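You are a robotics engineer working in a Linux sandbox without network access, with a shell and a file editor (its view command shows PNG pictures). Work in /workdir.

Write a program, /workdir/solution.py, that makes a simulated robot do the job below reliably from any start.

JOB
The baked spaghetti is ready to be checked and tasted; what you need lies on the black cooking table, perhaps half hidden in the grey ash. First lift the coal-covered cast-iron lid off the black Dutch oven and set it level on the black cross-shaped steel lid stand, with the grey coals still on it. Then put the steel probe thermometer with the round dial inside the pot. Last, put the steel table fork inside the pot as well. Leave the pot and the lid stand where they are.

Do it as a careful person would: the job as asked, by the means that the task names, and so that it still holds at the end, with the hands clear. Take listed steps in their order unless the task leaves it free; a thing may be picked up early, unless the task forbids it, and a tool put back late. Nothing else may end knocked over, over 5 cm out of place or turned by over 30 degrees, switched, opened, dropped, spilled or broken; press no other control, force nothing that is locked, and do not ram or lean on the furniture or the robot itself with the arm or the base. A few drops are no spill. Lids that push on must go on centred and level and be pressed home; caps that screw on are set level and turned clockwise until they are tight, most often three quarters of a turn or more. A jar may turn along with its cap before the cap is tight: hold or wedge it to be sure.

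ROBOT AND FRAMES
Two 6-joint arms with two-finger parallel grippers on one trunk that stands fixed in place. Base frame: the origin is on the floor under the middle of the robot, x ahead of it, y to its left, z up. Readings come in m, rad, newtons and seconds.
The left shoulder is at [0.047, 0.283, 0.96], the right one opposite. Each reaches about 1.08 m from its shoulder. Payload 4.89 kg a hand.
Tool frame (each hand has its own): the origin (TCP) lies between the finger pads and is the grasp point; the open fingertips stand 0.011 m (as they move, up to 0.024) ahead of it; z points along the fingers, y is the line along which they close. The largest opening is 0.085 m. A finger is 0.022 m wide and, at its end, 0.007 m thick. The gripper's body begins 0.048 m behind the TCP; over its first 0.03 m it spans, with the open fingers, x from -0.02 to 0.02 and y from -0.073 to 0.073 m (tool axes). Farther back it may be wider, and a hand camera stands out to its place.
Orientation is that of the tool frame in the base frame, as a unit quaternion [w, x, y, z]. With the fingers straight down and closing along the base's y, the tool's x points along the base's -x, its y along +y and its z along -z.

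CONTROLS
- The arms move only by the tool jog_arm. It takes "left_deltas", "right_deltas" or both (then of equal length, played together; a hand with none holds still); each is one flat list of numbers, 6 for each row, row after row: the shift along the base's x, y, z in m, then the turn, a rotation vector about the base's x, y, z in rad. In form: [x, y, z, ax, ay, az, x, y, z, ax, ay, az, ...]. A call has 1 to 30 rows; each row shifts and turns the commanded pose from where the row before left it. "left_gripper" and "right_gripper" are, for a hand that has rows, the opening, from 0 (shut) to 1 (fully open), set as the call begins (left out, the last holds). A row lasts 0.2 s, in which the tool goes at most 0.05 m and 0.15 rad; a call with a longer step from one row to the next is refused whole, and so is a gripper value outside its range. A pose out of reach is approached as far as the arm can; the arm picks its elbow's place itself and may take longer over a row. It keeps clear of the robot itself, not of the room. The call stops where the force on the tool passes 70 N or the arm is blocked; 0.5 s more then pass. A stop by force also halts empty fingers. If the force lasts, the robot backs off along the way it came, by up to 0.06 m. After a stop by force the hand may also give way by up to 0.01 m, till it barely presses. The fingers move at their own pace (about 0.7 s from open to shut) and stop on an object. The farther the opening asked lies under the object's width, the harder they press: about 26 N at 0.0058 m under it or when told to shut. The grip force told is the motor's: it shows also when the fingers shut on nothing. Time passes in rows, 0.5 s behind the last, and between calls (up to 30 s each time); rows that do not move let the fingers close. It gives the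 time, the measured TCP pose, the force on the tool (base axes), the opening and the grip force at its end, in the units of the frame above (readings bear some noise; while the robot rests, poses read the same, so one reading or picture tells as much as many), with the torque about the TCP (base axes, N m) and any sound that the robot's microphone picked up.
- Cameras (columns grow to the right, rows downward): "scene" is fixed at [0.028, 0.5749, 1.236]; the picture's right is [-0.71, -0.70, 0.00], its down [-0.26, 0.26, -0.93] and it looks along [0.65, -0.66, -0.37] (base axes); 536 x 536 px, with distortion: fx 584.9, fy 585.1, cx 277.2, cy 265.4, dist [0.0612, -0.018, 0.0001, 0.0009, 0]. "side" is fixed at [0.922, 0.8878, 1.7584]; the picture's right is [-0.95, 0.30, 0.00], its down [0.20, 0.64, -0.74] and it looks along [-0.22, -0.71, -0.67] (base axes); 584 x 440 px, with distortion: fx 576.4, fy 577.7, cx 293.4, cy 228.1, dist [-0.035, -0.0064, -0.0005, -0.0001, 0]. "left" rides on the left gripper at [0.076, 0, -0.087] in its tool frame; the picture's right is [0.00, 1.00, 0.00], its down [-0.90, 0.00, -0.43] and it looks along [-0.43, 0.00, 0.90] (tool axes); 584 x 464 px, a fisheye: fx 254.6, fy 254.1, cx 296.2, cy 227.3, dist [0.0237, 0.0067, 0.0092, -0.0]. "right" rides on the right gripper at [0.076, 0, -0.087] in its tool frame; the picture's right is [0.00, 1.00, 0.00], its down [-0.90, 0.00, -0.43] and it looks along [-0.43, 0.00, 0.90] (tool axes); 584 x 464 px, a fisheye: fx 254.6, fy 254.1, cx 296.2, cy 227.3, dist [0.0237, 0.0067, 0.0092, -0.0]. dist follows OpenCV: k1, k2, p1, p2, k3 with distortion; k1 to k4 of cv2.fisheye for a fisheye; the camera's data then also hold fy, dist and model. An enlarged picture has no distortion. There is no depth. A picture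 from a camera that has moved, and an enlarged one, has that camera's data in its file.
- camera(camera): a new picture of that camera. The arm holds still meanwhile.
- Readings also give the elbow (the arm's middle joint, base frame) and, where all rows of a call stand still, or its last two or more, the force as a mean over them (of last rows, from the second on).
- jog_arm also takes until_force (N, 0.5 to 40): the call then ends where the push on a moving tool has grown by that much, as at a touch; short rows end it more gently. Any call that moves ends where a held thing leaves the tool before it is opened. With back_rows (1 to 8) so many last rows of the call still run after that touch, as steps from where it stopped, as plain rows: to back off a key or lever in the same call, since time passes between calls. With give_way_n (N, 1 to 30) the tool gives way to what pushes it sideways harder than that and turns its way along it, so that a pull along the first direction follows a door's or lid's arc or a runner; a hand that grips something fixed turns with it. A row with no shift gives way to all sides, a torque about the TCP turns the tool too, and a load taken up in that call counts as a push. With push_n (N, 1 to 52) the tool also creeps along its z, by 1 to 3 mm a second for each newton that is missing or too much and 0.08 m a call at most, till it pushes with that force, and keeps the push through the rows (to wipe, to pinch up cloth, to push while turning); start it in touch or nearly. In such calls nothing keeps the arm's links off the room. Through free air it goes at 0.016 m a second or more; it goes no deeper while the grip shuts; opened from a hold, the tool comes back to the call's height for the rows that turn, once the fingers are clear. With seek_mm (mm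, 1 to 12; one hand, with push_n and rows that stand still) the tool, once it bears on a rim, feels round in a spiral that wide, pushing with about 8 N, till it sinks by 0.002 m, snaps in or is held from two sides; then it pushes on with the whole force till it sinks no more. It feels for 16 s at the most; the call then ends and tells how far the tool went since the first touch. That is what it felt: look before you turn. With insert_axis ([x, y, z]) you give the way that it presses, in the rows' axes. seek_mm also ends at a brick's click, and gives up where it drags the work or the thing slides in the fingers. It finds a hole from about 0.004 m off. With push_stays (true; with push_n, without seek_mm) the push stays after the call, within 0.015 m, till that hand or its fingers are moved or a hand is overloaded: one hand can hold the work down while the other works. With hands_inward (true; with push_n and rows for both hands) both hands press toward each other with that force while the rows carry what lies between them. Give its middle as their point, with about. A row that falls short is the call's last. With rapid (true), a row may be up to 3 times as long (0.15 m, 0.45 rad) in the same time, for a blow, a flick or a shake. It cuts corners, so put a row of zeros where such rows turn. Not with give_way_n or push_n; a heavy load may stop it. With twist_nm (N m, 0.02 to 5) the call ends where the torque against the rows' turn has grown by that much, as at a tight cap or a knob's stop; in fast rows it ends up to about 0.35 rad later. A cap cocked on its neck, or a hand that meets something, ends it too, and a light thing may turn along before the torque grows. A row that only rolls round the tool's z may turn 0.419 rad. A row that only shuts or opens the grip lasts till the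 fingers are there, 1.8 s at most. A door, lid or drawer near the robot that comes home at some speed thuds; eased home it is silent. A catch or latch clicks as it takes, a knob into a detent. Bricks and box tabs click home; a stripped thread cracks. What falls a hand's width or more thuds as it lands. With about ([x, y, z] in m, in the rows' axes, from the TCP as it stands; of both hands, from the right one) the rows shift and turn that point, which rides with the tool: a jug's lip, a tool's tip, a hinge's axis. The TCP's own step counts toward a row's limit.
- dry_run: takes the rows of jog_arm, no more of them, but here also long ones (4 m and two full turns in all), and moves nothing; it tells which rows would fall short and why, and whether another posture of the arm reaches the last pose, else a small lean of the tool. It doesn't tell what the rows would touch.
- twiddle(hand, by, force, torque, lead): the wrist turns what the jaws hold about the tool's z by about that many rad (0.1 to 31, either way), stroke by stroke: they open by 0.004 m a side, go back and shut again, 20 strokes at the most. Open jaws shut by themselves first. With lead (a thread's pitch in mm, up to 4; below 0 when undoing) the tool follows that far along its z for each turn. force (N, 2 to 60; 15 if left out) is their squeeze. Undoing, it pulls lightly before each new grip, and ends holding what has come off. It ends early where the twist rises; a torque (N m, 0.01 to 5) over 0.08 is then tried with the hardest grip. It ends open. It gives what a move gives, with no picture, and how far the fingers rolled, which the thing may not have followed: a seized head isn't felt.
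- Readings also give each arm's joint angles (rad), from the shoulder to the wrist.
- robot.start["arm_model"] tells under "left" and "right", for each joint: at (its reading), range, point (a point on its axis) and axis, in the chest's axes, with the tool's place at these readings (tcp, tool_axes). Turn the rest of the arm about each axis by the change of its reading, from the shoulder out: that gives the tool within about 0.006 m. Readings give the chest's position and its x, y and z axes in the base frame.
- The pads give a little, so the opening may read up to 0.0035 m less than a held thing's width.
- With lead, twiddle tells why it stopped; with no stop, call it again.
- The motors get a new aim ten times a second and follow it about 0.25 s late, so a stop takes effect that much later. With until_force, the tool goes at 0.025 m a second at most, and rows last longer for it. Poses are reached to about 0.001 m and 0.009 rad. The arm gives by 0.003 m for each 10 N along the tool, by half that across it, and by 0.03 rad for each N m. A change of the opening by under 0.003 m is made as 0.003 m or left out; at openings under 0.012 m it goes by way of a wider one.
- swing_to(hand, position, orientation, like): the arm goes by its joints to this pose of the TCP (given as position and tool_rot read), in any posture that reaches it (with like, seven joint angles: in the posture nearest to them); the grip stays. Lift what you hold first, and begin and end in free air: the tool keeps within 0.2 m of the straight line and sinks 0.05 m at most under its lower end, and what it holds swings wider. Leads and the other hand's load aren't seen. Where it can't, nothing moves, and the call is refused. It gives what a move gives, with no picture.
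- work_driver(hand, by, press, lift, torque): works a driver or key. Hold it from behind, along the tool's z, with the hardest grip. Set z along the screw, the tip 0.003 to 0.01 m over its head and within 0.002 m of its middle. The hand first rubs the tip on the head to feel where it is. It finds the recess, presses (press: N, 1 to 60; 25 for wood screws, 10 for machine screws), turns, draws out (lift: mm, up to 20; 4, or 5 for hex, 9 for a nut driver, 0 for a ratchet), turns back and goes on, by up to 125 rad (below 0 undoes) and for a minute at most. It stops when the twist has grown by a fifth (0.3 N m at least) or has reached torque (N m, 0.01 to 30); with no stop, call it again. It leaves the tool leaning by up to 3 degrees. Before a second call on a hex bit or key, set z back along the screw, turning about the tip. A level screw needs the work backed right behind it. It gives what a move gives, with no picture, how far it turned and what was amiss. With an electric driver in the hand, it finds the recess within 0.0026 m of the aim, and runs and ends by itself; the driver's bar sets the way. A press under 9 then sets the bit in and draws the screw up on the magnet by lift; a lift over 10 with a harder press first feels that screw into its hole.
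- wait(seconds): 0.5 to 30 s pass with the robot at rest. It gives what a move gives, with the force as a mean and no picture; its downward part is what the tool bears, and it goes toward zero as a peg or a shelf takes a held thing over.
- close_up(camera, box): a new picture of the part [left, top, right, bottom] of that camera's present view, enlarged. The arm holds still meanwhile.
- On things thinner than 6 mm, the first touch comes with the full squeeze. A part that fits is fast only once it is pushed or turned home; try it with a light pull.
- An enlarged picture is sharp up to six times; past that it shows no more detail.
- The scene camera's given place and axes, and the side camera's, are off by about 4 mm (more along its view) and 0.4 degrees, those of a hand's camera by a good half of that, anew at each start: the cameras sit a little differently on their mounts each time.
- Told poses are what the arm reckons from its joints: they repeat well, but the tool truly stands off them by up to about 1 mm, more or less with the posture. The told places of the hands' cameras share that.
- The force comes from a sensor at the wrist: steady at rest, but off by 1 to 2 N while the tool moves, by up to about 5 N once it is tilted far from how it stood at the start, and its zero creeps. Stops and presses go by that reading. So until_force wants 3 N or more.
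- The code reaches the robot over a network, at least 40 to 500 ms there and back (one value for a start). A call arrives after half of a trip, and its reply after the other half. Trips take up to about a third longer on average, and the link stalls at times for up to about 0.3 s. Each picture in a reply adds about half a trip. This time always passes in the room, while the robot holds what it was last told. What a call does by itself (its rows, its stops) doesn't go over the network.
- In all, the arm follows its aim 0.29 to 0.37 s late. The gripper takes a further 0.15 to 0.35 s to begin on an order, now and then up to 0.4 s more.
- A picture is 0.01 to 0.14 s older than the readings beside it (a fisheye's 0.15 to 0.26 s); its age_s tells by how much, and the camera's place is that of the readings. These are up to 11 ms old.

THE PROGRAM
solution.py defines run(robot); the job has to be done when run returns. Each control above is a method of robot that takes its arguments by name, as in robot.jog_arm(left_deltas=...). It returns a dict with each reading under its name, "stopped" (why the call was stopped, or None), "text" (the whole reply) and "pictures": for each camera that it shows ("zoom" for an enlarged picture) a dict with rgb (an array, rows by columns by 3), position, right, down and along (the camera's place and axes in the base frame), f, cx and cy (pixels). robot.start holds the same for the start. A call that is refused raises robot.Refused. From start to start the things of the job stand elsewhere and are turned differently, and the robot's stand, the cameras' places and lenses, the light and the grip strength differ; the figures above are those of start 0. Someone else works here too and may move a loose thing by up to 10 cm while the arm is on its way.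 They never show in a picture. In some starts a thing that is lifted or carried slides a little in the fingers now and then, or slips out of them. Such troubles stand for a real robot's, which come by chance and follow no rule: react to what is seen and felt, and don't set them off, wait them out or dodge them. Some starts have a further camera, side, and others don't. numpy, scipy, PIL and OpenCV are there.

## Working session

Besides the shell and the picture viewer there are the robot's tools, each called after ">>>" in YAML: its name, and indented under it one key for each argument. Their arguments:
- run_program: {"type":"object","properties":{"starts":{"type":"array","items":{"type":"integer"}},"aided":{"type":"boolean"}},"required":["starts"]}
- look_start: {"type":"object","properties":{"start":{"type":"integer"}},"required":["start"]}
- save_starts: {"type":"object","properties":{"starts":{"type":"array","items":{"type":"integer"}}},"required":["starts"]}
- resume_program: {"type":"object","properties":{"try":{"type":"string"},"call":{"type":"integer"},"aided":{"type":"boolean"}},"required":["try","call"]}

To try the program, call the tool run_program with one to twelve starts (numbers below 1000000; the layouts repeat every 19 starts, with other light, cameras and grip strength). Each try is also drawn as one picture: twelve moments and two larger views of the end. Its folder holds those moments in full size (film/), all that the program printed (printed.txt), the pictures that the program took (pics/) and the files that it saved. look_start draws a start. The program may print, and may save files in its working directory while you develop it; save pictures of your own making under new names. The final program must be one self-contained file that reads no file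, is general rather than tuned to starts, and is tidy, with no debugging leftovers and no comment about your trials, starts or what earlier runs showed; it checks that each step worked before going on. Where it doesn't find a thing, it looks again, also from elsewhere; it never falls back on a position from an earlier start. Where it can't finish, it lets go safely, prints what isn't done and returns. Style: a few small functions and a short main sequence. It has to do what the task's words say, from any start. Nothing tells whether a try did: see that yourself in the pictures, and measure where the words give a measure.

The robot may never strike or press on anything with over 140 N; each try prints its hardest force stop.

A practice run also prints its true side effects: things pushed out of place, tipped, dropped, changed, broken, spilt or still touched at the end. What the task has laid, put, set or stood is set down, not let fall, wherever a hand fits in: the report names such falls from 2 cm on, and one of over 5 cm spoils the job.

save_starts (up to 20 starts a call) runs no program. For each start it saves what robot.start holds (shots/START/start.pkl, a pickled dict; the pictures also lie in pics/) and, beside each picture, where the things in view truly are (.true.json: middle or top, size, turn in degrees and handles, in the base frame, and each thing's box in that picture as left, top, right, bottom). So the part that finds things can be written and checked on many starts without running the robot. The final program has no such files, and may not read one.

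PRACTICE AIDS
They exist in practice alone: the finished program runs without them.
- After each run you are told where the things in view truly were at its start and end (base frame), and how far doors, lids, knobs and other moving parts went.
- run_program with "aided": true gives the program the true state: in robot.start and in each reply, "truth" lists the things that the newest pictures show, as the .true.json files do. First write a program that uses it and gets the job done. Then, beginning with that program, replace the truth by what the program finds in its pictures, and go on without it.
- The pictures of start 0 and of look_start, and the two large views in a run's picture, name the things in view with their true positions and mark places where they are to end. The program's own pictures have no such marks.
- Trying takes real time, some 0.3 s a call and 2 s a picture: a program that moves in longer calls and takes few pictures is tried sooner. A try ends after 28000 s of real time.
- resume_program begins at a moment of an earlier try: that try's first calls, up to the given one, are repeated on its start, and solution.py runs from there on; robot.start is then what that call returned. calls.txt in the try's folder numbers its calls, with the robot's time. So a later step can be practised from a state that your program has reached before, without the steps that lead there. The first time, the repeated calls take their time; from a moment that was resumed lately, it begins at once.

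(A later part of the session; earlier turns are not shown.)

```bash
cd /workdir && cat mk.sh && wc -l src/*.py clean.py && cat src/a_head.py src/b_geom.py src/c_see.py
```

```text
cat src/a_head.py src/b_geom.py src/c_see.py src/d_arm.py src/e_things.py src/f_job.py > clean.py
if [ "$1" = clean ]; then cp clean.py solution.py; else cat clean.py src/z_dev.py > solution.py; fi
   43 src/a_head.py
   69 src/b_geom.py
  168 src/c_see.py
  144 src/d_arm.py
  193 src/e_things.py
  230 src/f_job.py
   66 src/z_dev.py
  847 clean.py
 1760 total
"""Hook the Dutch oven's lid onto its stand, then lay the thermometer and the fork in the pot.

The lid is too heavy for a pinch, so it rides on the lower finger of an open, nearly level hand.
Things are found by fitting their outlines to pictures from the hand cameras.
Lengths are in metres, angles in radians; a pose is a 4 x 4 matrix in the base frame.
"""
from collections import namedtuple
from itertools import product

import cv2
import numpy as np
from scipy.spatial.transform import Rotation

UP = np.array([0.0, 0.0, 1.0])
DEG = np.pi / 180
ATTEMPTS = 4

CAMERA = np.array([0.076, 0.0, -0.087])  # in the tool frame
FULL_OPENING = 0.085
HOOK_DEPTH = 0.043    # from the fingertip to the notch behind the pad
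HOOK_SIDE = 0.036     # from the hand's axis to a bar that lies on the open finger

TABLE_HEIGHT = 0.7
TABLE_DEPTH = 0.42
BAR_ON_POT = 0.187    # the lid's handle bar over the table
BAR_ON_STAND = 0.085
LID_RADIUS = 0.169
LID_WEIGHT = 36.0     # newtons
POT_RIM = 0.141
POT_INSIDE = 0.152
POT_OUTSIDE = 0.19    # with lugs and bail
FOOD_LEVEL = 0.095
VIEW_LEVEL = 1.12     # a camera this high has its hand clear of the pot and the railing


class Setback(Exception):
    """An attempt went wrong; the step can be tried again."""


class Unfinished(Exception):
    """A step cannot be done."""


# ---------------------------------------------------------------- geometry

def level(heading):
    return np.stack([np.cos(heading), np.sin(heading), np.zeros_like(heading)], -1)


def bearing(vector):
    return np.arctan2(vector[..., 1], vector[..., 0])


def span(vector):
    return np.hypot(vector[..., 0], vector[..., 1])


def dot(a, b):
    return (a * b).sum(-1)


def unit(vector):
    return vector / np.linalg.norm(vector, axis=-1, keepdims=True)


def tool_pose(place, heading=0.0, tilt=0.0, roll=0.0):
    """Fingers down, then tilted toward the heading and rolled about their own axis."""
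    pose = np.eye(4)
    pose[:3, :3] = Rotation.from_euler('ZYZ', [heading, np.pi - tilt, roll]).as_matrix()
    pose[:3, 3] = place
    return pose


def shifted(pose, shift):
    pose = pose.copy()
    pose[:3, 3] += shift
    return pose


def level_with(pose, other):
    return shifted(pose, (other[2, 3] - pose[2, 3]) * UP)


def between(start, end, shares):
    """Poses on the straight way from start to end."""
    turn = Rotation.from_matrix(end[:3, :3] @ start[:3, :3].T).as_rotvec()
    poses = np.tile(start, (len(shares), 1, 1))
    poses[:, :3, :3] = Rotation.from_rotvec(np.outer(shares, turn)).as_matrix() @ start[:3, :3]
    poses[:, :3, 3] += np.outer(shares, end[:3, 3] - start[:3, 3])
    return poses


def through(*poses):
    return np.concatenate([between(a, b, np.linspace(0, 1, 9)) for a, b in zip(poses, poses[1:])])


def post(top, radius):
    """Obstacles are upright rings (middle of the top, inner radius, outer radius); a post has no hole."""
    return top, -np.inf, radius


def clearance(points, radii, rings):
    """The least gap between balls and rings."""
    least = np.inf
    for top, inner, outer in rings:
        out, above = span(points - top), (points - top)[..., 2]
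        beside = np.maximum(inner - out, out - outer)
        gap = np.where((beside > 0) & (above > 0), np.hypot(beside, above), np.maximum(beside, above))
        least = min(least, (gap - radii).min())
    return least


# ---------------------------------------------------------------- outlines
# An outline is a list of parts. A part holds pairs of points, the first of which looks lighter than the
# second; they lie that gap to either side of the thing's edge, as seen from the eye.

def flanks(line, radii, eye, gap):
    """The two edges of a light rod."""
    across = unit(np.cross(np.gradient(line, axis=0) / radii, (line - eye) / radii))
    normal = unit(across / radii)
    inward = np.minimum(gap, dot(radii * across, normal))[:, None]
    return [line + side * (radii * across + np.stack([-inward * normal, gap * normal])) for side in (1, -1)]


def versus(points, *shifts):
    return np.hstack([np.stack([points, points + shift]) for shift in shifts])


def halves(parts):
    return [half for part in parts for half in np.array_split(part, 2, 1)]


def dark(parts):
    return [part[::-1] for part in parts]


def pads_outline(eye, gap):
    """The light side faces of the open pads, on a hand that points down."""
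    edges = [(np.linspace([-0.011, 0.0425, 0.022], [-0.011, 0.0425, -0.007], 6), [-0.7, 0.7, 0]),
             (np.linspace([-0.011, 0.044, 0.0265], [-0.011, 0.048, 0.0265], 6), [-0.4, 0, -0.9])]
    return [[1, side, 1] * (edge + np.multiply.outer([[gap], [-gap]], normal))
            for side in (1, -1) for edge, normal in edges]


def ash_outline(eye, gap):
    """The light ash inside the lid's dark rim."""
    spokes = level(np.arange(0, 360, 10) * DEG)
    return np.split(np.stack([0.135 * spokes - 0.033 * UP, 0.162 * spokes - 0.022 * UP]), 6, 1)


def handle_outline(eye, gap):
    """The lid's dark arch and the three legs that stand up round it."""
    arc = level(np.linspace(15, 165, 15) * DEG)[:, [0, 2, 1]]
    arch = np.sign(arc) * np.abs(arc) ** 0.9 * [0.0345, 0, 0.05] - 0.0485 * UP
    legs = [0.085 * level(angle * DEG) - np.outer([0.025, 0.015, 0.005], UP) for angle in (90, 210, 330)]
    return dark(halves(flanks(arch, 0.0047, eye, gap)) + [np.hstack(flanks(leg, 0.0083, eye, gap)) for leg in legs])


def stand_outline(eye, gap):
    arms = [np.outer(np.linspace(0.025, 0.1, 6), level(angle * DEG)) + 0.025 * UP for angle in (0, 90, 180, 270)]
    return dark([flank for arm in arms for flank in flanks(arm, np.array([0.0025, 0.0025, 0.013]), eye, max(gap, 0.004))])


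def thermometer_outline(eye, gap):
    """The stem slopes down to the table from the dial, whose top flat mirrors the sky."""
    stem = np.linspace([-0.038, 0, 0.022], [0.064, 0, 0.002], 8)
    flat = np.linspace([-0.057, -0.011, 0.0515], [-0.057, 0.011, 0.0515], 3)
    tip = versus(stem[-1:], [0.009 + gap, 0, 0], [0.025, 0, 0])
    dial = [versus(flat, [side * 0.01, 0, 0], [side * 0.03, 0, 0]) for side in (1, -1)]
    return [np.hstack(flanks(stem[1::2], 0.0016, eye, 0.007)), tip, *dial, *halves(flanks(stem, 0.0016, eye, gap))]


def shaft(first, last, count, eye, gap):
    """A stretch of the fork's flat shaft."""
    line = np.linspace([first, 0, 0.006], [last, 0, 0.006], count)
    widths = np.interp(line[:, 0], [-0.056, 0.014, 0.036], [0.0052, 0.0025, 0.01])
    return flanks(line, np.outer(widths, [1, 1, 0.2]), eye, gap)


def haft_outline(eye, gap):
    """The end of the fork's handle, which may be all that shows beside the lid."""
    tip = np.array([[gap - 0.095, 0, 0.006]])
    ends = [versus(tip, [-2 * gap - 0.002, 0, 0]), versus(tip, [-0.012, 0, 0], [-0.025, 0, 0])]
    ends += [versus(tip, [0, side * 0.011, 0], [0, side * 0.02, 0]) for side in (1, -1)]
    return [np.hstack(shaft(-0.091, -0.044, 4, eye, 0.006)), *ends, *halves(shaft(-0.091, -0.036, 8, eye, gap))]


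def fork_outline(eye, gap):
    tines = [np.array([[0.082, y, 0.014], [0.092, y, 0.018]]) for y in (-0.01, -0.0033, 0.0033, 0.01)]
    edges = np.hstack([flank for tine in tines for flank in flanks(tine, 0.0012, eye, min(gap, 0.002))])
    return haft_outline(eye, gap) + shaft(-0.025, 0.035, 6, eye, gap) + halves([edges])


# ---------------------------------------------------------------- fitting outlines to pictures

Fit = namedtuple('Fit', 'score place heading')


class View:
    """An enlarged, distortion-free picture that tells the brightness at points of the room."""

    def __init__(self, picture, shift):
        self.eye = picture['position'] + shift
        lens = np.array([[picture['f'], 0, picture['cx']], [0, picture['f'], picture['cy']], [0, 0, 1]])
        self.matrix = lens @ [picture['right'], picture['down'], picture['along']]
        self.focal = picture['f']
        self.grey = picture['rgb'].mean(2, dtype=np.float32) + 8
        self.hidden = np.zeros_like(self.grey)

    def hide(self, top, radius, height):
        """Leave out what an upright cylinder covers."""
        ring = top + radius * level(np.arange(0, 360, 10) * DEG)
        seen = (np.vstack([ring, ring - height * UP]) - self.eye) @ self.matrix.T
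        seen = seen[seen[:, 2] > 0.02]
        if len(seen):
            cv2.fillConvexPoly(self.hidden, cv2.convexHull(np.int32(seen[:, :2] / seen[:, 2:])), np.nan)

    def sampler(self, centre, blur):
        """A function that gives the log brightness at each offset from each place, NaN where unseen."""
        sigma = max(0.5, blur * self.focal / np.linalg.norm(centre - self.eye))
        image = np.log(cv2.GaussianBlur(self.grey, (0, 0), sigma)) + self.hidden

        def brightness(places, offsets):
            places, offsets = np.float32(self.matrix @ (places - self.eye).T), np.float32(self.matrix @ offsets.T)
            u, v, w = places[:, None] + offsets[:, :, None]
            return cv2.remap(image, u / w, v / w, cv2.INTER_LINEAR, borderValue=np.nan)
        return brightness


def agreement(samplers, outlines, places):
    """How well all parts of an outline are seen at each place: 0 is chance, 1 a perfect fit."""
    total, seen = 0.03, 0.1  # a part that no view shows counts as a poor match
    for brightness, parts in zip(samplers, outlines):
        sizes = [part.shape[1] for part in parts]
        shares = np.float32(np.eye(len(parts)) / sizes).repeat(sizes, 1)
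        light, shade = np.hstack(parts)
        contrast = np.tanh(3 * (brightness(places, light) - brightness(places, shade)))
        known = np.isfinite(contrast)
        total, seen = total + shares @ np.where(known, contrast, 0), seen + shares @ known
    return 1 - np.sqrt(np.mean((1 - total / seen) ** 2, 0))


def spread(centre, reach, step):
    return centre + step * np.arange(-round(reach / step), round(reach / step) + 1)


def scan(views, outline, centre, reach, heading, swing, step, gap):
    """The best fit for each heading and each patch of a box. The outline's first part picks the places to try."""
    grid = np.stack(np.meshgrid(*(spread(c, r, step) for c, r in zip(centre, reach))), -1).reshape(-1, 3)
    samplers = [view.sampler(centre, gap / 2) for view in views]
    for turn in spread(heading, swing, 20 * step):
        spin = Rotation.from_euler('z', turn).as_matrix()
        outlines = [[part @ spin.T for part in outline((view.eye - centre) @ spin, gap)] for view in views]
        for patch in np.array_split(grid, 1 + len(grid) // 10000):
            likely = patch[np.argsort(agreement(samplers, [parts[:1] for parts in outlines], patch))[-800:]]
            scores = agreement(samplers, outlines, likely)
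            yield Fit(scores.max(), likely[scores.argmax()], turn)


def distinct(fits, apart):
    """The fits, best first, without those that lie near a better one."""
    kept = []
    for found in sorted(fits, key=lambda found: -found.score):
        if all(np.linalg.norm(found.place - better.place) > apart for better in kept):
            kept.append(found)
    return kept


def fit(views, outline, centre, reach, heading=0.0, swing=np.pi, step=0.004, finest=0.001):
    """Search a box of places and a range of headings, coarsely first; the best fits, best first."""
    gap = step
    fits = distinct(scan(views, outline, centre, reach, heading, swing, step, gap), 0.02)[:12]
    while step > finest:
        step /= 2
        gap, reach, swing = min(gap, max(step, 0.0015)), np.minimum(reach, 4 * step), min(swing, 40 * step)
        fits = distinct([finer for _, place, turn in fits
                         for finer in scan(views, outline, place, reach, turn, swing, step, gap)], 0.02)
    return fits
```

```bash
cd /workdir && cat src/d_arm.py src/e_things.py
```

```text
# ---------------------------------------------------------------- arms

class Arm:
    """One arm with its hand camera. It keeps a trail since its last swing, so that it can back out."""

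    BALLS = (12, 6, 4, 4)  # along the forearm and the three wrist links
    RADII = np.repeat((0.06, 0.045, 0.045, 0.042), BALLS)[:, None]

    def __init__(self, robot, side):
        self.robot, self.side = robot, side
        model = robot.start['arm_model'][side]
        point, axis = np.array(model['point']), np.array(model['axis'])
        self.base = point[0] + robot.start['chest position']
        self.mirror = np.array([1.0, axis[0, 2], 1.0])
        self.upper = np.linalg.norm(np.cross(point[3] - point[1], axis[1]))
        self.fore = np.linalg.norm(np.cross(point[4] - point[3], axis[1]))
        self.offset = abs((point[5] - point[0]) @ axis[1])
        self.neck = np.linalg.norm(np.cross(point[6] - point[5], axis[6]))
        self.hand = abs((model['tcp'] - point[5]) @ axis[6])
        self.limits = np.array(model['range'])
        self.rest = tool_pose([0.42, np.copysign(0.5, self.base[1]), 1.22])
        self.read(robot.start)
        self.aim, self.opening, self.trail = self.pose, FULL_OPENING, []
        self.lens = robot.start['pictures'][side]
        self.lens_axes = [self.lens['right'], self.lens['down'], self.lens['along']] @ self.pose[:3, :3]
        self.lens_shift = np.zeros(3)

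    def read(self, reply):
        """Take over a reply's readings; tell why the call was stopped, if it was."""
        self.pose = np.eye(4)
        self.pose[:3, :3] = Rotation.from_quat(np.roll(reply[self.side + '_tool_rot'], -1)).as_matrix()
        self.pose[:3, 3] = reply[self.side + '_position']
        self.load = -reply[self.side + '_force'][2]
        self.gap = reply[self.side + '_finger_gap']
        return reply.get('stopped')

    def posture(self, poses):
        """Joint angles for the poses, the reach left over, and points along forearm and wrist."""
        place, x, z = self.mirror * np.array([poses[:, :3, 3] - self.base, poses[:, :3, 0], poses[:, :3, 2]])
        wrist = place - self.hand * z
        q1 = bearing(wrist) - np.arcsin(np.minimum(1, self.offset / span(wrist)))
        out, inward = level(q1), level(q1 + np.pi / 2)
        pitch = np.arctan2(dot(z, out), z[:, 2]) - np.pi / 2
        neck = np.sin(pitch)[:, None] * out + np.cos(pitch)[:, None] * UP
        knee = wrist - self.neck * neck
        reach = np.hypot(dot(knee, out), knee[:, 2])
        q4 = np.arccos(np.clip((reach ** 2 - self.upper ** 2 - self.fore ** 2) / (2 * self.upper * self.fore), -1, 1))
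        q2 = np.arctan2(dot(knee, out), knee[:, 2]) - np.arctan2(np.sin(q4), self.upper / self.fore + np.cos(q4))
        lowest = self.limits[4].mean() - np.pi
        q5 = (q2 + q4 + np.pi / 2 - pitch - lowest) % (2 * np.pi) + lowest
        q6 = np.arccos(np.clip(dot(z, inward), -1, 1))
        q7 = np.arctan2(dot(np.cross(x, neck), z), -dot(x, neck))
        elbow = self.upper * (np.sin(q2)[:, None] * out + np.cos(q2)[:, None] * UP)
        cuff = knee - (self.offset - 0.007) * inward
        links = [(elbow, cuff + 0.02 * (cuff - elbow)), (cuff, knee), (knee - 0.02 * neck, wrist), (wrist, wrist + 0.14 * z)]
        points = np.concatenate([np.linspace(a, b, count) for (a, b), count in zip(links, self.BALLS)])
        joints = np.stack([q1, q2, 0 * q1, q4, q5, q6, q7], 1)
        return joints, self.upper + self.fore - reach.max(), points * self.mirror + self.base

    def margin(self, poses, rings):
        """How safe a way is: the least of spare reach, spare joint range and the links' clearance."""
        joints, spare, points = self.posture(poses)
        if np.abs(np.diff(joints, axis=0)).max(initial=0) > np.pi:
            return -1.0
        free = np.minimum(joints - self.limits[:, 0], self.limits[:, 1] - joints)[:, [0, 1, 4, 5, 6]].min()
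        return min(2 * spare, 0.2 * free, clearance(points, self.RADII, rings))

    def move(self, goal, speed=0.1, **options):
        """Go straight to a pose, easing in and out; False if the arm was stopped."""
        self.trail.append((self.aim, self.opening))
        turn = Rotation.from_matrix(goal[:3, :3] @ self.aim[:3, :3].T).as_rotvec()
        shift = goal[:3, 3] - self.aim[:3, 3]
        count = int(np.pi / 2 * max(np.linalg.norm(shift), 0.3 * np.linalg.norm(turn)) / (0.2 * speed)) + 1
        shares = -np.diff(np.cos(np.linspace(0, np.pi, count + 1))) / 2
        rows = np.outer([*shares, 0, 0], [*shift, *turn])
        for first in range(0, len(rows), 30):
            if self.read(self.robot.jog_arm(**{self.side + '_deltas': rows[first:first + 30].ravel().tolist()}, **options)):
                self.aim = self.pose
                return False
        self.aim = goal
        return True

    def go(self, *goals, **options):
        for goal in goals:
            if not self.move(goal, **options):
                raise Setback(f'the {self.side} arm was stopped on its way')

    def grip(self, opening):
        if opening != self.opening:
            self.trail.append((self.aim, self.opening))
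            self.opening = opening
            self.read(self.robot.jog_arm(**{self.side + '_deltas': [0.0] * 48, self.side + '_gripper': opening / FULL_OPENING}))

    def holds(self):
        return self.opening == 0 and self.gap > 0.001

    def swing(self, goal):
        """Go through free air to a pose, ending in the posture that the plans assume."""
        turn = np.roll(Rotation.from_matrix(goal[:3, :3]).as_quat(), 1).tolist()
        like = self.posture(goal[None])[0][0].tolist()
        try:
            stopped = self.read(self.robot.swing_to(hand=self.side, position=goal[:3, 3].tolist(), orientation=turn, like=like))
            self.aim = self.pose if stopped else goal
        except self.robot.Refused:
            self.move(goal, speed=0.15)
        self.trail = []

    def rise(self, height):
        self.move(shifted(self.aim, height * UP))
        self.trail = []

    def back_out(self):
        """Undo the moves since the last swing, which also puts back what the hand carries."""
        if self.opening == 0 and not self.holds():
            self.grip(0.03)
            self.rise(max(0.0, TABLE_HEIGHT + 0.28 - self.aim[2, 3]))
        for pose, opening in self.trail[::-1]:
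            self.move(pose, speed=0.04)
            self.grip(opening)
        self.trail = []

    def park(self):
        if self.aim is not self.rest:
            self.swing(self.rest)

    def view(self, target, radius):
        """An enlarged picture of the ball round a point."""
        self.read(self.robot.wait(seconds=0.5))
        ray = self.lens_axes @ ((target - self.pose[:3, 3]) @ self.pose[:3, :3] - CAMERA)
        middle = [self.lens['cx'], self.lens['cy']] + self.lens['f'] * np.arctan2(span(ray), ray[2]) * level(bearing(ray))[:2]
        half = self.lens['f'] * np.arctan(radius / np.linalg.norm(ray))
        box = np.clip([middle - half, middle + half], 0, self.lens['rgb'].shape[1::-1]).astype(int).ravel().tolist()
        picture = self.robot.close_up(camera=self.side, box=box)['pictures']['zoom']
        return View(picture, self.pose[:3, :3] @ self.lens_shift)

    def calibrate(self):
        """Correct the camera's place on its mount by where it sees the finger pads."""
        self.park()
        tcp = self.pose[:3, 3]
        pads = fit([self.view(tcp, 0.07)], pads_outline, tcp, [0.009] * 3, swing=0, step=0.001, finest=0.00025)[0]
        if pads.score > 0.6:
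            self.lens_shift = (tcp - pads.place) @ self.pose[:3, :3]


# ---------------------------------------------------------------- things

class Thing:
    """Place and heading tell where a thing was last seen, and views in which pictures."""

    place, heading, views = None, 0.0, []
    height, symmetry = TABLE_HEIGHT, 1

    def __init__(self, room):
        self.room = room

    def match(self, views, centre, reach, outline=None):
        """Two views never agree exactly, so with two the height is left free."""
        box = [reach, reach, 0.008 * (len(views) > 1)]
        return fit(views, outline or self.outline, centre, box, swing=np.pi / self.symmetry)

    def take(self, found):
        self.place, self.heading = np.array([*found.place[:2], self.height]), found.heading


class Lid(Thing):
    """Its place is the middle of the handle bar."""

    name, sure, size = 'lid', 0.65, 0.08
    height = TABLE_HEIGHT + BAR_ON_POT
    outline = staticmethod(handle_outline)

    def match(self, views, centre, reach):
        middles = fit(views, ash_outline, centre, [reach, reach, 0.064], swing=0, step=0.008, finest=0.004)
        if len(views) == 1:
            return middles
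        return fit(views, handle_outline, middles[0].place, [0.015] * 3, step=0.003, finest=0.0005)

    def take(self, found):
        self.height = found.place[2]
        super().take(found)

    def rings(self):
        return [post(self.place - 0.008 * UP, LID_RADIUS)]


class Stand(Thing):
    name, sure, symmetry = 'lid stand', 0.62, 4
    outline = staticmethod(stand_outline)

    def rings(self):
        spots = product(np.linspace(0.015, 0.1, 7), self.heading + np.arange(4) * np.pi / 2)
        return [post(self.place + out * level(angle) + 0.037 * UP, 0.005) for out, angle in spots]


class Utensil(Thing):
    """A long thing whose place is on the table under its middle.

    Its body is a row of posts (along, radius, height). It is pinched at the point hold (along, height), which
    then lies that depth ahead of the TCP, with one of the hand's leans and rolls.
    """

    def footing(self, place, heading):
        return place + np.outer(self.body[:, 0], level(heading))

    def rings(self):
        feet = self.footing(self.place, self.heading)
        return [post(foot + height * UP, radius) for foot, (_, radius, height) in zip(feet, self.body)]

    def grasp(self, place, heading, lean, roll):
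        pose = tool_pose(place + self.hold[0] * level(heading) + self.hold[1] * UP, heading, lean, roll)
        return shifted(pose, -self.depth * pose[:3, 2])


class Thermometer(Utensil):
    """It is pinched by the faces of its dial, above the stem."""

    name, sure, size = 'thermometer', 0.8, 0.11
    outline = staticmethod(thermometer_outline)
    body = np.linspace([-0.06, 0.03, 0.052], [0.064, 0.008, 0.008], 7)
    hold, depth, opening, berth = (-0.063, 0.026), 0.032, 0.05, 0.14
    leans, rolls = [-11 * DEG], [-np.pi / 2, np.pi / 2]


class Fork(Utensil):
    """It is pinched near the handle's end, where the fingers may reach down past the table's edge."""

    name, sure, size = 'fork', 0.7, 0.11
    outline = staticmethod(haft_outline)
    body = np.vstack([[-0.082, 0.025, 0.012], np.linspace([-0.07, 0.008, 0.012], [0.09, 0.014, 0.022], 8)])
    hold, depth, opening, berth = (-0.082, 0.006), 0.011, 0.04, 0.165
    leans, rolls = np.array([0, 12, -12, 20, 28, -24]) * DEG, [0, np.pi]

    def match(self, views, centre, reach):
        fits = super().match(views, centre, reach, fork_outline)
        if self.room.lid_is_off():
            fits += [haft for haft in super().match(views, centre, reach)
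                     if span(haft.place + 0.085 * level(haft.heading) - self.room.lid.place) < LID_RADIUS]
        return distinct(fits, 0.02)


# ---------------------------------------------------------------- finding things

OVERVIEWS = [((0.82, 0.23), (0.82, -0.23)), ((0.75, 0.42), (0.75, 0.0), (0.75, -0.42)), ((0.95, 0.15), (0.95, -0.3))]


class Room:
    """The arms, and what is known of the things on the table."""

    def __init__(self, robot):
        self.arms = [Arm(robot, 'left'), Arm(robot, 'right')]
        self.lid, self.stand, self.thermometer, self.fork = Lid(self), Stand(self), Thermometer(self), Fork(self)
        self.pot, self.overviews = None, {}

    def locate_pot(self):
        """The pot stands under the lid, which can lie no lower than its seat."""
        self.pot = np.array([*self.lid.place[:2], TABLE_HEIGHT])
        self.lid.place[2] = max(self.lid.place[2], TABLE_HEIGHT + BAR_ON_POT)

    def lid_is_off(self):
        return span(self.lid.place - self.pot) > LID_RADIUS

    def on_table(self, place):
        return self.pot is None or abs(place[0] - self.pot[0]) < TABLE_DEPTH - POT_INSIDE

    def rings(self, *things):
        """The table, the pot and the things as obstacles."""
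        fixed = [] if self.pot is None else [post(self.pot, np.inf), (self.pot + POT_RIM * UP, POT_INSIDE, POT_OUTSIDE)]
        return fixed + [ring for thing in things for ring in thing.rings()]

    def bring(self, arm, pose):
        """Swing one arm to a pose, with the other out of its way."""
        for other in self.arms:
            if other is not arm:
                other.park()
        arm.swing(pose)

    def look(self, target, radius, height, turn=0.0):
        """A picture from that height over the target, by the nearer hand, as steep as its reach allows."""
        arm = min(self.arms, key=lambda arm: span(target - arm.base))
        heading = bearing(target - arm.base) + turn
        for tilt in np.array([26, 32, 38, 44, 50]) * DEG:
            pose = tool_pose(target, heading, tilt - 8 * DEG)
            pose = shifted(pose, height * (UP - np.tan(tilt) * level(heading)) - pose[:3, :3] @ CAMERA)
            if arm.margin(pose[None], self.rings()) > 0.02:
                break
        self.bring(arm, pose)
        return arm.view(target, radius)

    def masked(self, views, thing):
        """The views without the pot and the lid, which may hide the other things."""
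        for view in views if thing is not self.lid else []:
            view.hide(self.pot + POT_RIM * UP, POT_OUTSIDE - 0.015, POT_RIM)
            view.hide(self.lid.place - 0.02 * UP, LID_RADIUS + 0.003, 0.03)
        return views


def guesses(room, thing):
    """Where to look for a thing: where it was, then at its likeliest places in one overview after another."""
    if thing.place is not None:
        yield thing.place
        room.overviews.clear()
    for spots in OVERVIEWS:
        fits = []
        for spot in spots:
            if spot not in room.overviews:
                room.overviews[spot] = room.look(np.array([*spot, TABLE_HEIGHT + 0.05]), 0.4, 0.54)
            fits += thing.match(room.masked([room.overviews[spot]], thing), np.array([*spot, thing.height]), 0.38)
        yield from [found.place for found in distinct(fits, 0.08) if room.on_table(found.place)][:3]


def find(room, thing):
    """Look at each guess from two sides. A match that is only fair counts once other guesses have proved worse."""
    best = Fit(0.0, None, None)
    height = max(0.33, VIEW_LEVEL - thing.height)
    for number, guess in enumerate(guesses(room, thing)):
        views = room.masked([room.look(guess, 0.18, height, turn * DEG) for turn in (-50, 50)], thing)
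        found = thing.match(views, guess, 0.1)[0]
        if found.score > best.score:
            best, thing.views = found, views
        if best.score > thing.sure - 0.025 * min(number, 5):
            return thing.take(best)
    raise Unfinished(f'the {thing.name} was not found')


def look_again(room, arm, thing, *lookouts):
    """From just before the thing, make sure that it is still there, and sharpen its place."""
    for pose in lookouts:
        arm.go(pose)
        near = room.masked([arm.view(thing.place, thing.size)], thing)
        seen = fit(near, thing.outline, thing.place, [0.016, 0.016, 0], thing.heading, 0.12, step=0.002)[0]
        if seen.score > 0.55 and span(seen.place - thing.place) < 0.008:
            if thing is room.lid:
                seen = fit(thing.views + near, thing.outline, thing.place, [0.006] * 3, thing.heading, 0.06, 0.001, 0.0005)[0]
            return thing.take(seen)
    raise Setback(f'the {thing.name} is not where it was')
```

```bash
cd /workdir && cat src/f_job.py src/z_dev.py; cat t2.py; cat rep.sh; cat pot.py
```

```text
# ---------------------------------------------------------------- the lid

def hook_pose(bar, heading, roll, tilt, depth=HOOK_DEPTH, drop=0.0):
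    """The open hand with its lower finger that deep under the bar and that far below it."""
    pose = tool_pose(bar, heading, tilt, roll)
    over = np.cos(tilt) * level(heading) + np.sin(tilt) * UP
    return shifted(pose, (HOOK_SIDE - drop) * over + (depth - 0.011) * pose[:3, 2])


def hook_way(bar, heading, roll, tilt):
    """From beside the handle to the finger lying deep under it; steep at first, to pass the coals."""
    stages = [(48 * DEG, -0.008, 0.004), (53 * DEG, 0.028, 0.004), (tilt, HOOK_DEPTH + 0.001, 0.0035)]
    return [hook_pose(bar, heading, roll, *stage) for stage in stages]


def carry_way(bar, heading, roll, tilt, goal, turn):
    """From over the pot to just over the goal, keeping clear of the pot's lugs on the way down."""
    away = (goal - bar) * [1, 1, 0]
    beside = goal + away * max(0, (LID_RADIUS + POT_OUTSIDE + 0.012) / span(away) - 1)
    lifted = bar + 0.062 * UP
    across = np.array([*beside[:2], lifted[2]])
    places = [lifted, (lifted + across) / 2, across, beside + 0.025 * UP, goal + 0.025 * UP]
    return [hook_pose(place, heading + share * turn, roll, tilt) for place, share in zip(places, (0, 0.5, 1, 1, 1))]


def lid_margin(arm, way, roll, rings):
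    poses = through(*way)
    bars = poses[:, :3, 3] + poses[:, :3, :3] @ [0, -np.sign(roll) * HOOK_SIDE, 0.011 - HOOK_DEPTH]
    return arm.margin(poses, rings + [post(bars - 0.02 * UP, LID_RADIUS), post(bars - 0.008 * UP, 0.15)])


def plan_lid(room, goal):
    """Choose the arm, the side of the handle, the hand's roll and tilt, and the lid's turn on the way."""
    best, choice = -0.01, None
    bar, rings = room.lid.place, room.rings(room.thermometer, room.fork)
    quarters = (-np.pi / 2, np.pi / 2)
    for arm, side, roll, tilt in product(room.arms, quarters, quarters, np.array([66, 63, 60]) * DEG):
        heading = room.lid.heading + side
        way_in = hook_way(bar, heading, roll, tilt)
        at_pot = min(0.03, lid_margin(arm, [shifted(way_in[0], 0.13 * UP)] + way_in, roll, rings))
        for turn in sorted(np.arange(-140, 141, 5) * DEG, key=abs):
            cost = 0.005 * abs(turn) + 0.06 * (66 * DEG - tilt)
            if at_pot - cost <= best:
                break
            way = way_in[-1:] + carry_way(bar, heading, roll, tilt, goal, turn) + hook_way(goal, heading + turn, roll, tilt)[::-1]
            worth = min(at_pot, lid_margin(arm, way, roll, rings)) - cost
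            if worth > best:
                best, choice = worth, (arm, side, roll, tilt, turn)
    if choice is None:
        raise Unfinished('neither arm can carry the lid to the stand')
    return choice


def set_lid_down(arm, goal, hook, unloaded):
    """Lower the lid till the finger is free of its weight, then draw the finger out."""
    for sink in np.arange(-0.0075, 0.016, 0.0025):
        arm.go(hook_pose(goal - sink * UP, *hook), speed=0.015)
        if arm.load - unloaded < 5:
            break
    else:
        raise Setback('the stand does not bear the lid')
    arm.go(*hook_way(goal - sink * UP, *hook)[::-1], speed=0.025, until_force=15)
    arm.move(shifted(arm.aim, -0.03 * arm.aim[:3, 2]), until_force=10)
    arm.rise(0.21)


def move_lid(room, lid):
    find(room, room.stand)
    goal = room.stand.place + [-0.012, 0, BAR_ON_STAND]  # a little short, to clear the table's back plate
    arm, side, roll, tilt, turn = plan_lid(room, goal)
    entry = hook_way(lid.place, lid.heading + side, roll, tilt)[0]
    room.bring(arm, shifted(entry, 0.13 * UP))
    arm.grip(FULL_OPENING)
    lookout = shifted(entry, 0.01 * UP - 0.04 * entry[:3, 2])
    look_again(room, arm, lid, lookout, shifted(lookout, 0.04 * UP))
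    room.locate_pot()
    arm.go(*hook_way(lid.place, lid.heading + side, roll, tilt), speed=0.025, until_force=20)
    unloaded = arm.load
    for number, pose in enumerate(carry_way(lid.place, lid.heading + side, roll, tilt, goal, turn)):
        arm.go(pose, speed=0.08 if number else 0.03)
        if abs(arm.load - unloaded - LID_WEIGHT) > LID_WEIGHT / 2:
            raise Setback('the lid does not hang freely on the finger')
    set_lid_down(arm, goal, (lid.heading + side + turn, roll, tilt), unloaded)
    lid.take(Fit(1.0, goal, lid.heading + turn))
    find(room, lid)
    if span(lid.place - room.stand.place) > 0.05 or abs(lid.place[2] - goal[2]) > 0.012:
        raise Unfinished('the lid does not lie level on the stand')


# ---------------------------------------------------------------- thermometer and fork

HAND_BALLS = np.array([[0, 0.052, -0.07], [0, -0.052, -0.07], [0, 0.05, -0.04], [0, -0.05, -0.04], [-0.045, 0, -0.085], CAMERA])


def hand_margin(arm, way, rings):
    poses = through(*way)
    points = poses[:, None, :3, 3] + HAND_BALLS @ poses[:, :3, :3].transpose(0, 2, 1)
    return min(arm.margin(poses, rings), clearance(points, 0.025, rings))


def lift_way(grasp, slide):
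    """From the grasp just off the table, along the slide, and up to clear the pot's rim."""
    return [shifted(grasp, shift) for shift in (0.006 * UP, slide + 0.006 * UP, slide + (POT_RIM + 0.045) * UP)]


def plan_slide(room, arm, thing, grasp):
    """The cost and the shift of the level slide that brings a thing out from under the lid before its lift.

    It ends as far from the table's edge as may be, so that a thing that slips is not lost.
    """
    feet, radii = thing.footing(thing.place, thing.heading), thing.body[:, 1]
    tall, low = room.rings(room.lid), room.rings(room.stand)
    body_gap = min(0.005, clearance(feet, radii, low[1:]) - 0.002)
    hand_gap = min(0.008, hand_margin(arm, [grasp, grasp], tall) - 0.002)
    slides = np.vstack([np.outer(np.arange(0, 0.25, 0.01), level(angle * DEG)) for angle in range(0, 360, 10)])
    costs = 0.3 * np.maximum(np.abs(thing.place + slides - room.stand.place)[:, 0] - thing.berth, 0) + 0.05 * span(slides)
    for cost, slide in sorted(zip(costs, slides), key=lambda pair: pair[0]) if hand_gap > -0.02 else []:
        if (clearance(feet + slide, radii, tall[1:]) > 0.012
                and clearance(np.linspace(feet, feet + slide, 25), radii, low[1:]) > body_gap
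                and hand_margin(arm, lift_way(grasp, slide), tall) > hand_gap):
            return cost - hand_gap, slide
    return np.inf, None


def plan_thing(room, thing):
    """Choose the arm, the grip, the way up, and where and how turned the thing is to lie in the pot."""
    least, choice = 0.06, None
    if thing is room.fork:
        rings = taken = room.rings(room.lid, room.thermometer)
    else:
        rings = room.rings(room.lid)
        taken = rings + [post(room.pot + 0.11 * unit(room.fork.place - room.pot) + UP, 0.06)]  # kept for the fork
    spots = [room.pot + out * level(angle * DEG) + FOOD_LEVEL * UP for out in (0.035, 0.065) for angle in range(0, 360, 30)]
    for arm, lean, roll in product(room.arms, thing.leans, thing.rolls):
        grasp = thing.grasp(thing.place, thing.heading, lean, roll)
        at_table, slide = plan_slide(room, arm, thing, grasp)
        for turn, spot in product(sorted(np.arange(-150, 151, 15) * DEG, key=abs), spots):
            cost = at_table + 0.02 * abs(lean - thing.leans[0]) + 0.003 * abs(turn) + 0.001 * abs(roll)
            if cost >= least:
                break
            end = spot, thing.heading + turn
            space = min(0.018, clearance(thing.footing(*end), thing.body[:, 1], taken))
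            if cost + 0.018 - space < least:
                way, down = lift_way(grasp, slide), thing.grasp(*end, lean, roll)
                space = min(space, hand_margin(arm, [way[-1], level_with(down, way[-1]), down], rings))
                if space > -0.012 and cost + 0.018 - space < least:
                    least, choice = cost + 0.018 - space, (arm, lean, roll, way, end)
    if choice is None:
        raise Unfinished(f'neither arm can bring the {thing.name} to the pot')
    return choice


def pinch(arm, thing, grasp):
    """Feel down to the thing and close on it. Where the table is in the way, the fingertips stay just over it."""
    arm.go(shifted(grasp, 0.08 * UP), shifted(grasp, 0.03 * UP), until_force=6)
    if not arm.move(grasp, speed=0.01, until_force=5):
        if arm.pose[2, 3] > grasp[2, 3] + 0.012:
            raise Setback(f'the fingers met something over the {thing.name}')
        arm.go(shifted(arm.aim, 0.002 * UP))
    arm.grip(0)
    if not arm.holds():
        raise Setback(f'the fingers missed the {thing.name}')


def lay_down(arm, thing, down):
    """Lower a thing till it touches the food, let go, and make sure that it stays behind."""
    arm.go(level_with(down, arm.aim), shifted(down, 0.045 * UP))
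    if arm.move(shifted(down, 0.02 * UP), speed=0.02, until_force=5):
        arm.move(shifted(down, -0.03 * UP), speed=0.008, until_force=3)
    arm.grip(0.03)
    arm.rise(0.2)
    arm.grip(0)
    if arm.holds():
        raise Setback(f'the {thing.name} stuck to the fingers')
    arm.grip(FULL_OPENING)
    arm.trail = []


def put_in_pot(room, thing):
    arm, lean, roll, way, end = plan_thing(room, thing)
    grasp = thing.grasp(thing.place, thing.heading, lean, roll)
    room.bring(arm, shifted(grasp, 0.24 * UP))
    arm.grip(thing.opening)
    aside = grasp[:3, 1] * np.copysign(0.07, dot(grasp[:3, 1], thing.place - room.pot))  # where steel mirrors no hand
    look_again(room, arm, thing, shifted(grasp, 0.08 * UP), shifted(grasp, 0.16 * UP + aside))
    pinch(arm, thing, thing.grasp(thing.place, thing.heading, lean, roll))
    thing.place = thing.place + (way[1] - way[0])[:3, 3]
    just_off = shifted(arm.aim, 0.006 * UP)
    arm.go(just_off, level_with(way[1], just_off), way[2], speed=0.06)
    lay_down(arm, thing, thing.grasp(*end, lean, roll))
    thing.place, thing.heading = end


# ---------------------------------------------------------------- the job

def persist(step, room, thing):
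    """Try a step a few times. After a setback, back out and look for the thing anew."""
    for _ in range(ATTEMPTS):
        try:
            return step(room, thing)
        except Setback as setback:
            print(f'Trying again, as {setback}.')
            for arm in room.arms:
                arm.back_out()
            find(room, thing)
    raise Unfinished(f'every attempt at the {thing.name} failed')


def run(robot):
    room = Room(robot)
    steps = [(move_lid, room.lid, 'lid on its stand'),
             (put_in_pot, room.thermometer, 'thermometer in the pot'),
             (put_in_pot, room.fork, 'fork in the pot')]
    try:
        for arm in room.arms:
            arm.calibrate()
        find(room, room.lid)
        room.locate_pot()
        find(room, room.thermometer)
        find(room, room.fork)
        while steps:
            step, thing, outcome = steps[0]
            persist(step, room, thing)
            print('Done:', outcome)
            steps.pop(0)
    except (Unfinished, robot.Refused) as trouble:
        print(f'Not done: {", ".join(outcome for *_, outcome in steps)} ({trouble})')
    for arm in room.arms:
        arm.back_out()
        arm.park()


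# ================================================================ development wrapper
import pickle, time as _time
np.set_printoptions(precision=3, suppress=True, linewidth=220)
LOG, TRACE, TRUTH = [], open('trace.txt', 'w'), {}
NAMES = {'lid': 'dutch oven lid', 'lid stand': 'lid stand top', 'thermometer': 'probe thermometer', 'fork': 'fork'}
TAG = ['start']
def note(*a): print(*a, file=TRACE, flush=True)
class Spy:
    def __init__(self, robot): self._r = robot; self.start = robot.start; self.Refused = robot.Refused; self.take(robot.start)
    def take(self, reply):
        for t in reply.get('truth') or []:
            old = TRUTH.get(t['name'])
            if old and t['name'] in NAMES.values() and not TAG[0].startswith('carry'):
                d = np.subtract(t.get('centre', t.get('top')), old.get('centre', old.get('top')))
                if np.linalg.norm(d) > 0.004: note('   MOVED', t['name'], d, 'to', t.get('centre'), 'yaw', t['yaw'], 'tilt', t.get('tilt'))
            TRUTH[t['name']] = t
    def __getattr__(self, name):
        def call(**kw):
            try: reply = getattr(self._r, name)(**kw)
            except self.Refused as e: note('REFUSED', name, str(e)[:150]); raise
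            self.take(reply)
            side = kw.get('hand') or kw.get('camera') or ('left' if 'left_deltas' in kw else 'right')
            if name == 'close_up':
                c = dict(reply['pictures']['zoom']); c['rgb'] = cv2.imencode('.png', c['rgb'])[1]; c['side'] = side
                arm = ROOM[0].arms[side == 'right']; c['shift'] = arm.pose[:3, :3] @ arm.lens_shift; c['pose'] = arm.pose
                LOG.append((TAG[0], c, list(TRUTH.values())))
            elif name != 'wait':
                note('%5.1f' % reply['time_s'], name[:5], side[0], np.array(reply[side + '_position']), 'f', np.array(reply[side + '_force']).round(1), 'g', reply[side + '_finger_gap'], (reply['stopped'] or '')[20:90])
            return reply
        return call
def told(thing):
    t = TRUTH.get(NAMES[thing.name])
    if not t: return None
    if thing.name == 'lid': return np.array(t['handles'][0]), t['yaw'] * DEG
    if thing.name == 'lid stand': return np.array([*t['top'][:2], 0.7]), (t['yaw'] + 45) * DEG
    return np.array([*t['centre'][:2], 0.7]), t['yaw'] * DEG
def report(what, thing):
    t = told(thing); period = np.pi / 2 if thing.name == 'lid stand' else 2 * np.pi
    note('##', what, thing.name, thing.place, '%.0f' % (thing.heading / DEG), 'ERR %s %.1f' % (((thing.place - t[0]) * 1000).round(1), ((thing.heading - t[1] + period / 2) % period - period / 2) / DEG) if t else '')
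def wrap_fn(name, before=None, after=None):
    inner = globals()[name]
    def outer(*a, **k):
        if before: before(*a)
        r = inner(*a, **k)
        if after: after(r, *a)
        return r
    globals()[name] = outer
def tag(t): TAG[0] = t
wrap_fn('find', lambda room, thing: tag('find ' + thing.name), lambda r, room, thing: report('found', thing))
wrap_fn('look_again', lambda room, arm, thing, *a: tag('near ' + thing.name), lambda r, room, arm, thing, *a: (report('again', thing), tag('carry')))
wrap_fn('fit', after=lambda r, views, outline, *a: note('   fit', len(views), outline.__name__[:-8], ' | '.join('%.2f %s %.0f' % (f.score, f.place, f.heading / DEG) for f in r[:3])))
wrap_fn('plan_lid', after=lambda r, *a: note('## plan lid', r[0].side, np.degrees(r[1:])))
wrap_fn('plan_thing', after=lambda r, room, thing, *a: note('## plan', thing.name, r[0].side, np.degrees(r[1:3]), (r[3][1] - r[3][0])[:2, 3], r[4][0] - room.pot, '%.0f' % (r[4][1] / DEG)))
wrap_fn('lay_down', after=lambda r, arm, thing, down: (tag('laid ' + thing.name), arm.view(np.array([*ROOM[0].pot[:2], 0.8]), 0.17), tag('carry')))
ROOM = []
_Room, _run = Room, run
def Room(robot):
    ROOM.append(_Room(robot)); return ROOM[0]
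def run(robot):
    t = _time.process_time()
    try: _run(Spy(robot))
    finally:
        note('cpu %.0f' % (_time.process_time() - t))
        pickle.dump(LOG, open('log.pkl', 'wb'))
from dev import *
import clean
from clean import *
import time,sys
np.set_printoptions(precision=3, suppress=True, linewidth=220)
def setup(s):
    r=Fake(s); T=things(s); room=Room(r)
    room.lid.place=np.array(T['dutch oven lid']['handles'][0]); room.lid.heading=T['dutch oven lid']['yaw']*DEG; room.locate_pot()
    room.stand.place=np.array([*T['lid stand top']['top'][:2],.7]); room.stand.heading=(T['lid stand top']['yaw']+45)*DEG
    for th,n in((room.thermometer,'probe thermometer'),(room.fork,'fork')):
        th.place=np.array([*T[n]['centre'][:2],.7]); th.heading=T[n]['yaw']*DEG
    return room
def spy(fn,*a):
    out={}
    def prof(frame,ev,arg):
        if ev=='return' and frame.f_code is fn.__code__: out['best']=frame.f_locals.get('best',frame.f_locals.get('least'))
    sys.setprofile(prof)
    try: r=fn(*a)
    except Unfinished: r=None
    finally: sys.setprofile(None)
    return r,out['best']
if __name__=='__main__':
  for s in range(19):
    room=setup(s); t=time.time(); goal=room.stand.place+[-.012,0,BAR_ON_STAND]
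    c,b=spy(plan_lid,room,goal); print(s,'lid %.3f'%b,c[0].side[0],np.degrees(c[1:]).round(),end=' ')
    room.lid.place=goal; laid=[]
    for th in(room.thermometer,room.fork):
        c,b=spy(plan_thing,room,th)
        so=(c[3][1]-c[3][0])[:,3]; mg=hand_margin(c[0],c[3]+[level_with(th.grasp(*c[4],*c[1:3]),c[3][2]),th.grasp(*c[4],*c[1:3])],room.rings(room.lid,*laid))
        print('|',th.name[:2],'%.3f m%.3f'%(b,mg),so[:2],*((c[0].side[0],np.degrees(c[1:3]).round(),(c[4][0]-room.pot)[:2].round(2),round(c[4][1]/DEG)) if c else ()),end=' ')
        sp=clearance(th.footing(*c[4]),th.body[:,1],room.rings(*laid)); print('sp%.3f'%sp,end=' ')
        if c: th.place,th.heading=c[4]; laid=[th]
    print('%.0fs'%(time.time()-t))
# usage: sh rep.sh 027  -> short report of each start
for d in runs/$1_start*; do echo "== ${d#runs/}"; grep -E '^## (found|again)|fit [23] [^a]|fit 1 (handle|haft|thermometer [0-9.]* [^|]*$)|REFUSED|MOVED|hand\)' $d/trace.txt | python3 -c "
import sys,re
o=[]
for l in sys.stdin:
    l=l.strip()
    if l.startswith('fit'): o.append(l.split()[2][:2]+l.split()[1]+':'+l.split()[3][1:])
    elif l.startswith('##'): o.append('['+' '.join(l.split('ERR')[1].replace('[','').replace(']','').split())+']' if 'ERR' in l else '[?]')
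    elif 'changed by as much' in l: o.append('T'+re.search(r'\[(.*?)\]',l).group(1).split()[2][1:])
    else: o.append('\n   '+l[:170]+'\n')
print(' '.join(o))"; done
import pickle,glob,sys,numpy as np
np.set_printoptions(precision=3,suppress=True)
for d in sorted(glob.glob(f'runs/{sys.argv[1]}_start*')):
    L=pickle.load(open(d+'/log.pkl','rb'))
    o=[]
    for tag,c,tr in L:
        if tag.startswith('laid') and tr:
            T={t['name']:t for t in tr}; P=T['dutch oven']; a=np.radians(P['yaw']); R=np.array([[np.cos(a),np.sin(a)],[-np.sin(a),np.cos(a)]])
            t=T.get('baked spaghetti serving')
            if t: o.append('%s %s z%.3f t%s'%(tag[5:7],R@(np.array(t['centre'][:2])-P['centre'][:2]),t['centre'][2],t.get('tilt')))
            th=T['probe thermometer']; o.append('TH %s t%s'%(np.array(th['centre'])-[*P['centre'][:2],0],th.get('tilt')))
    print(d.split('start')[1],' | '.join(o))
if len(sys.argv)>2: print(t); print(T['cheesy meatball'])
```

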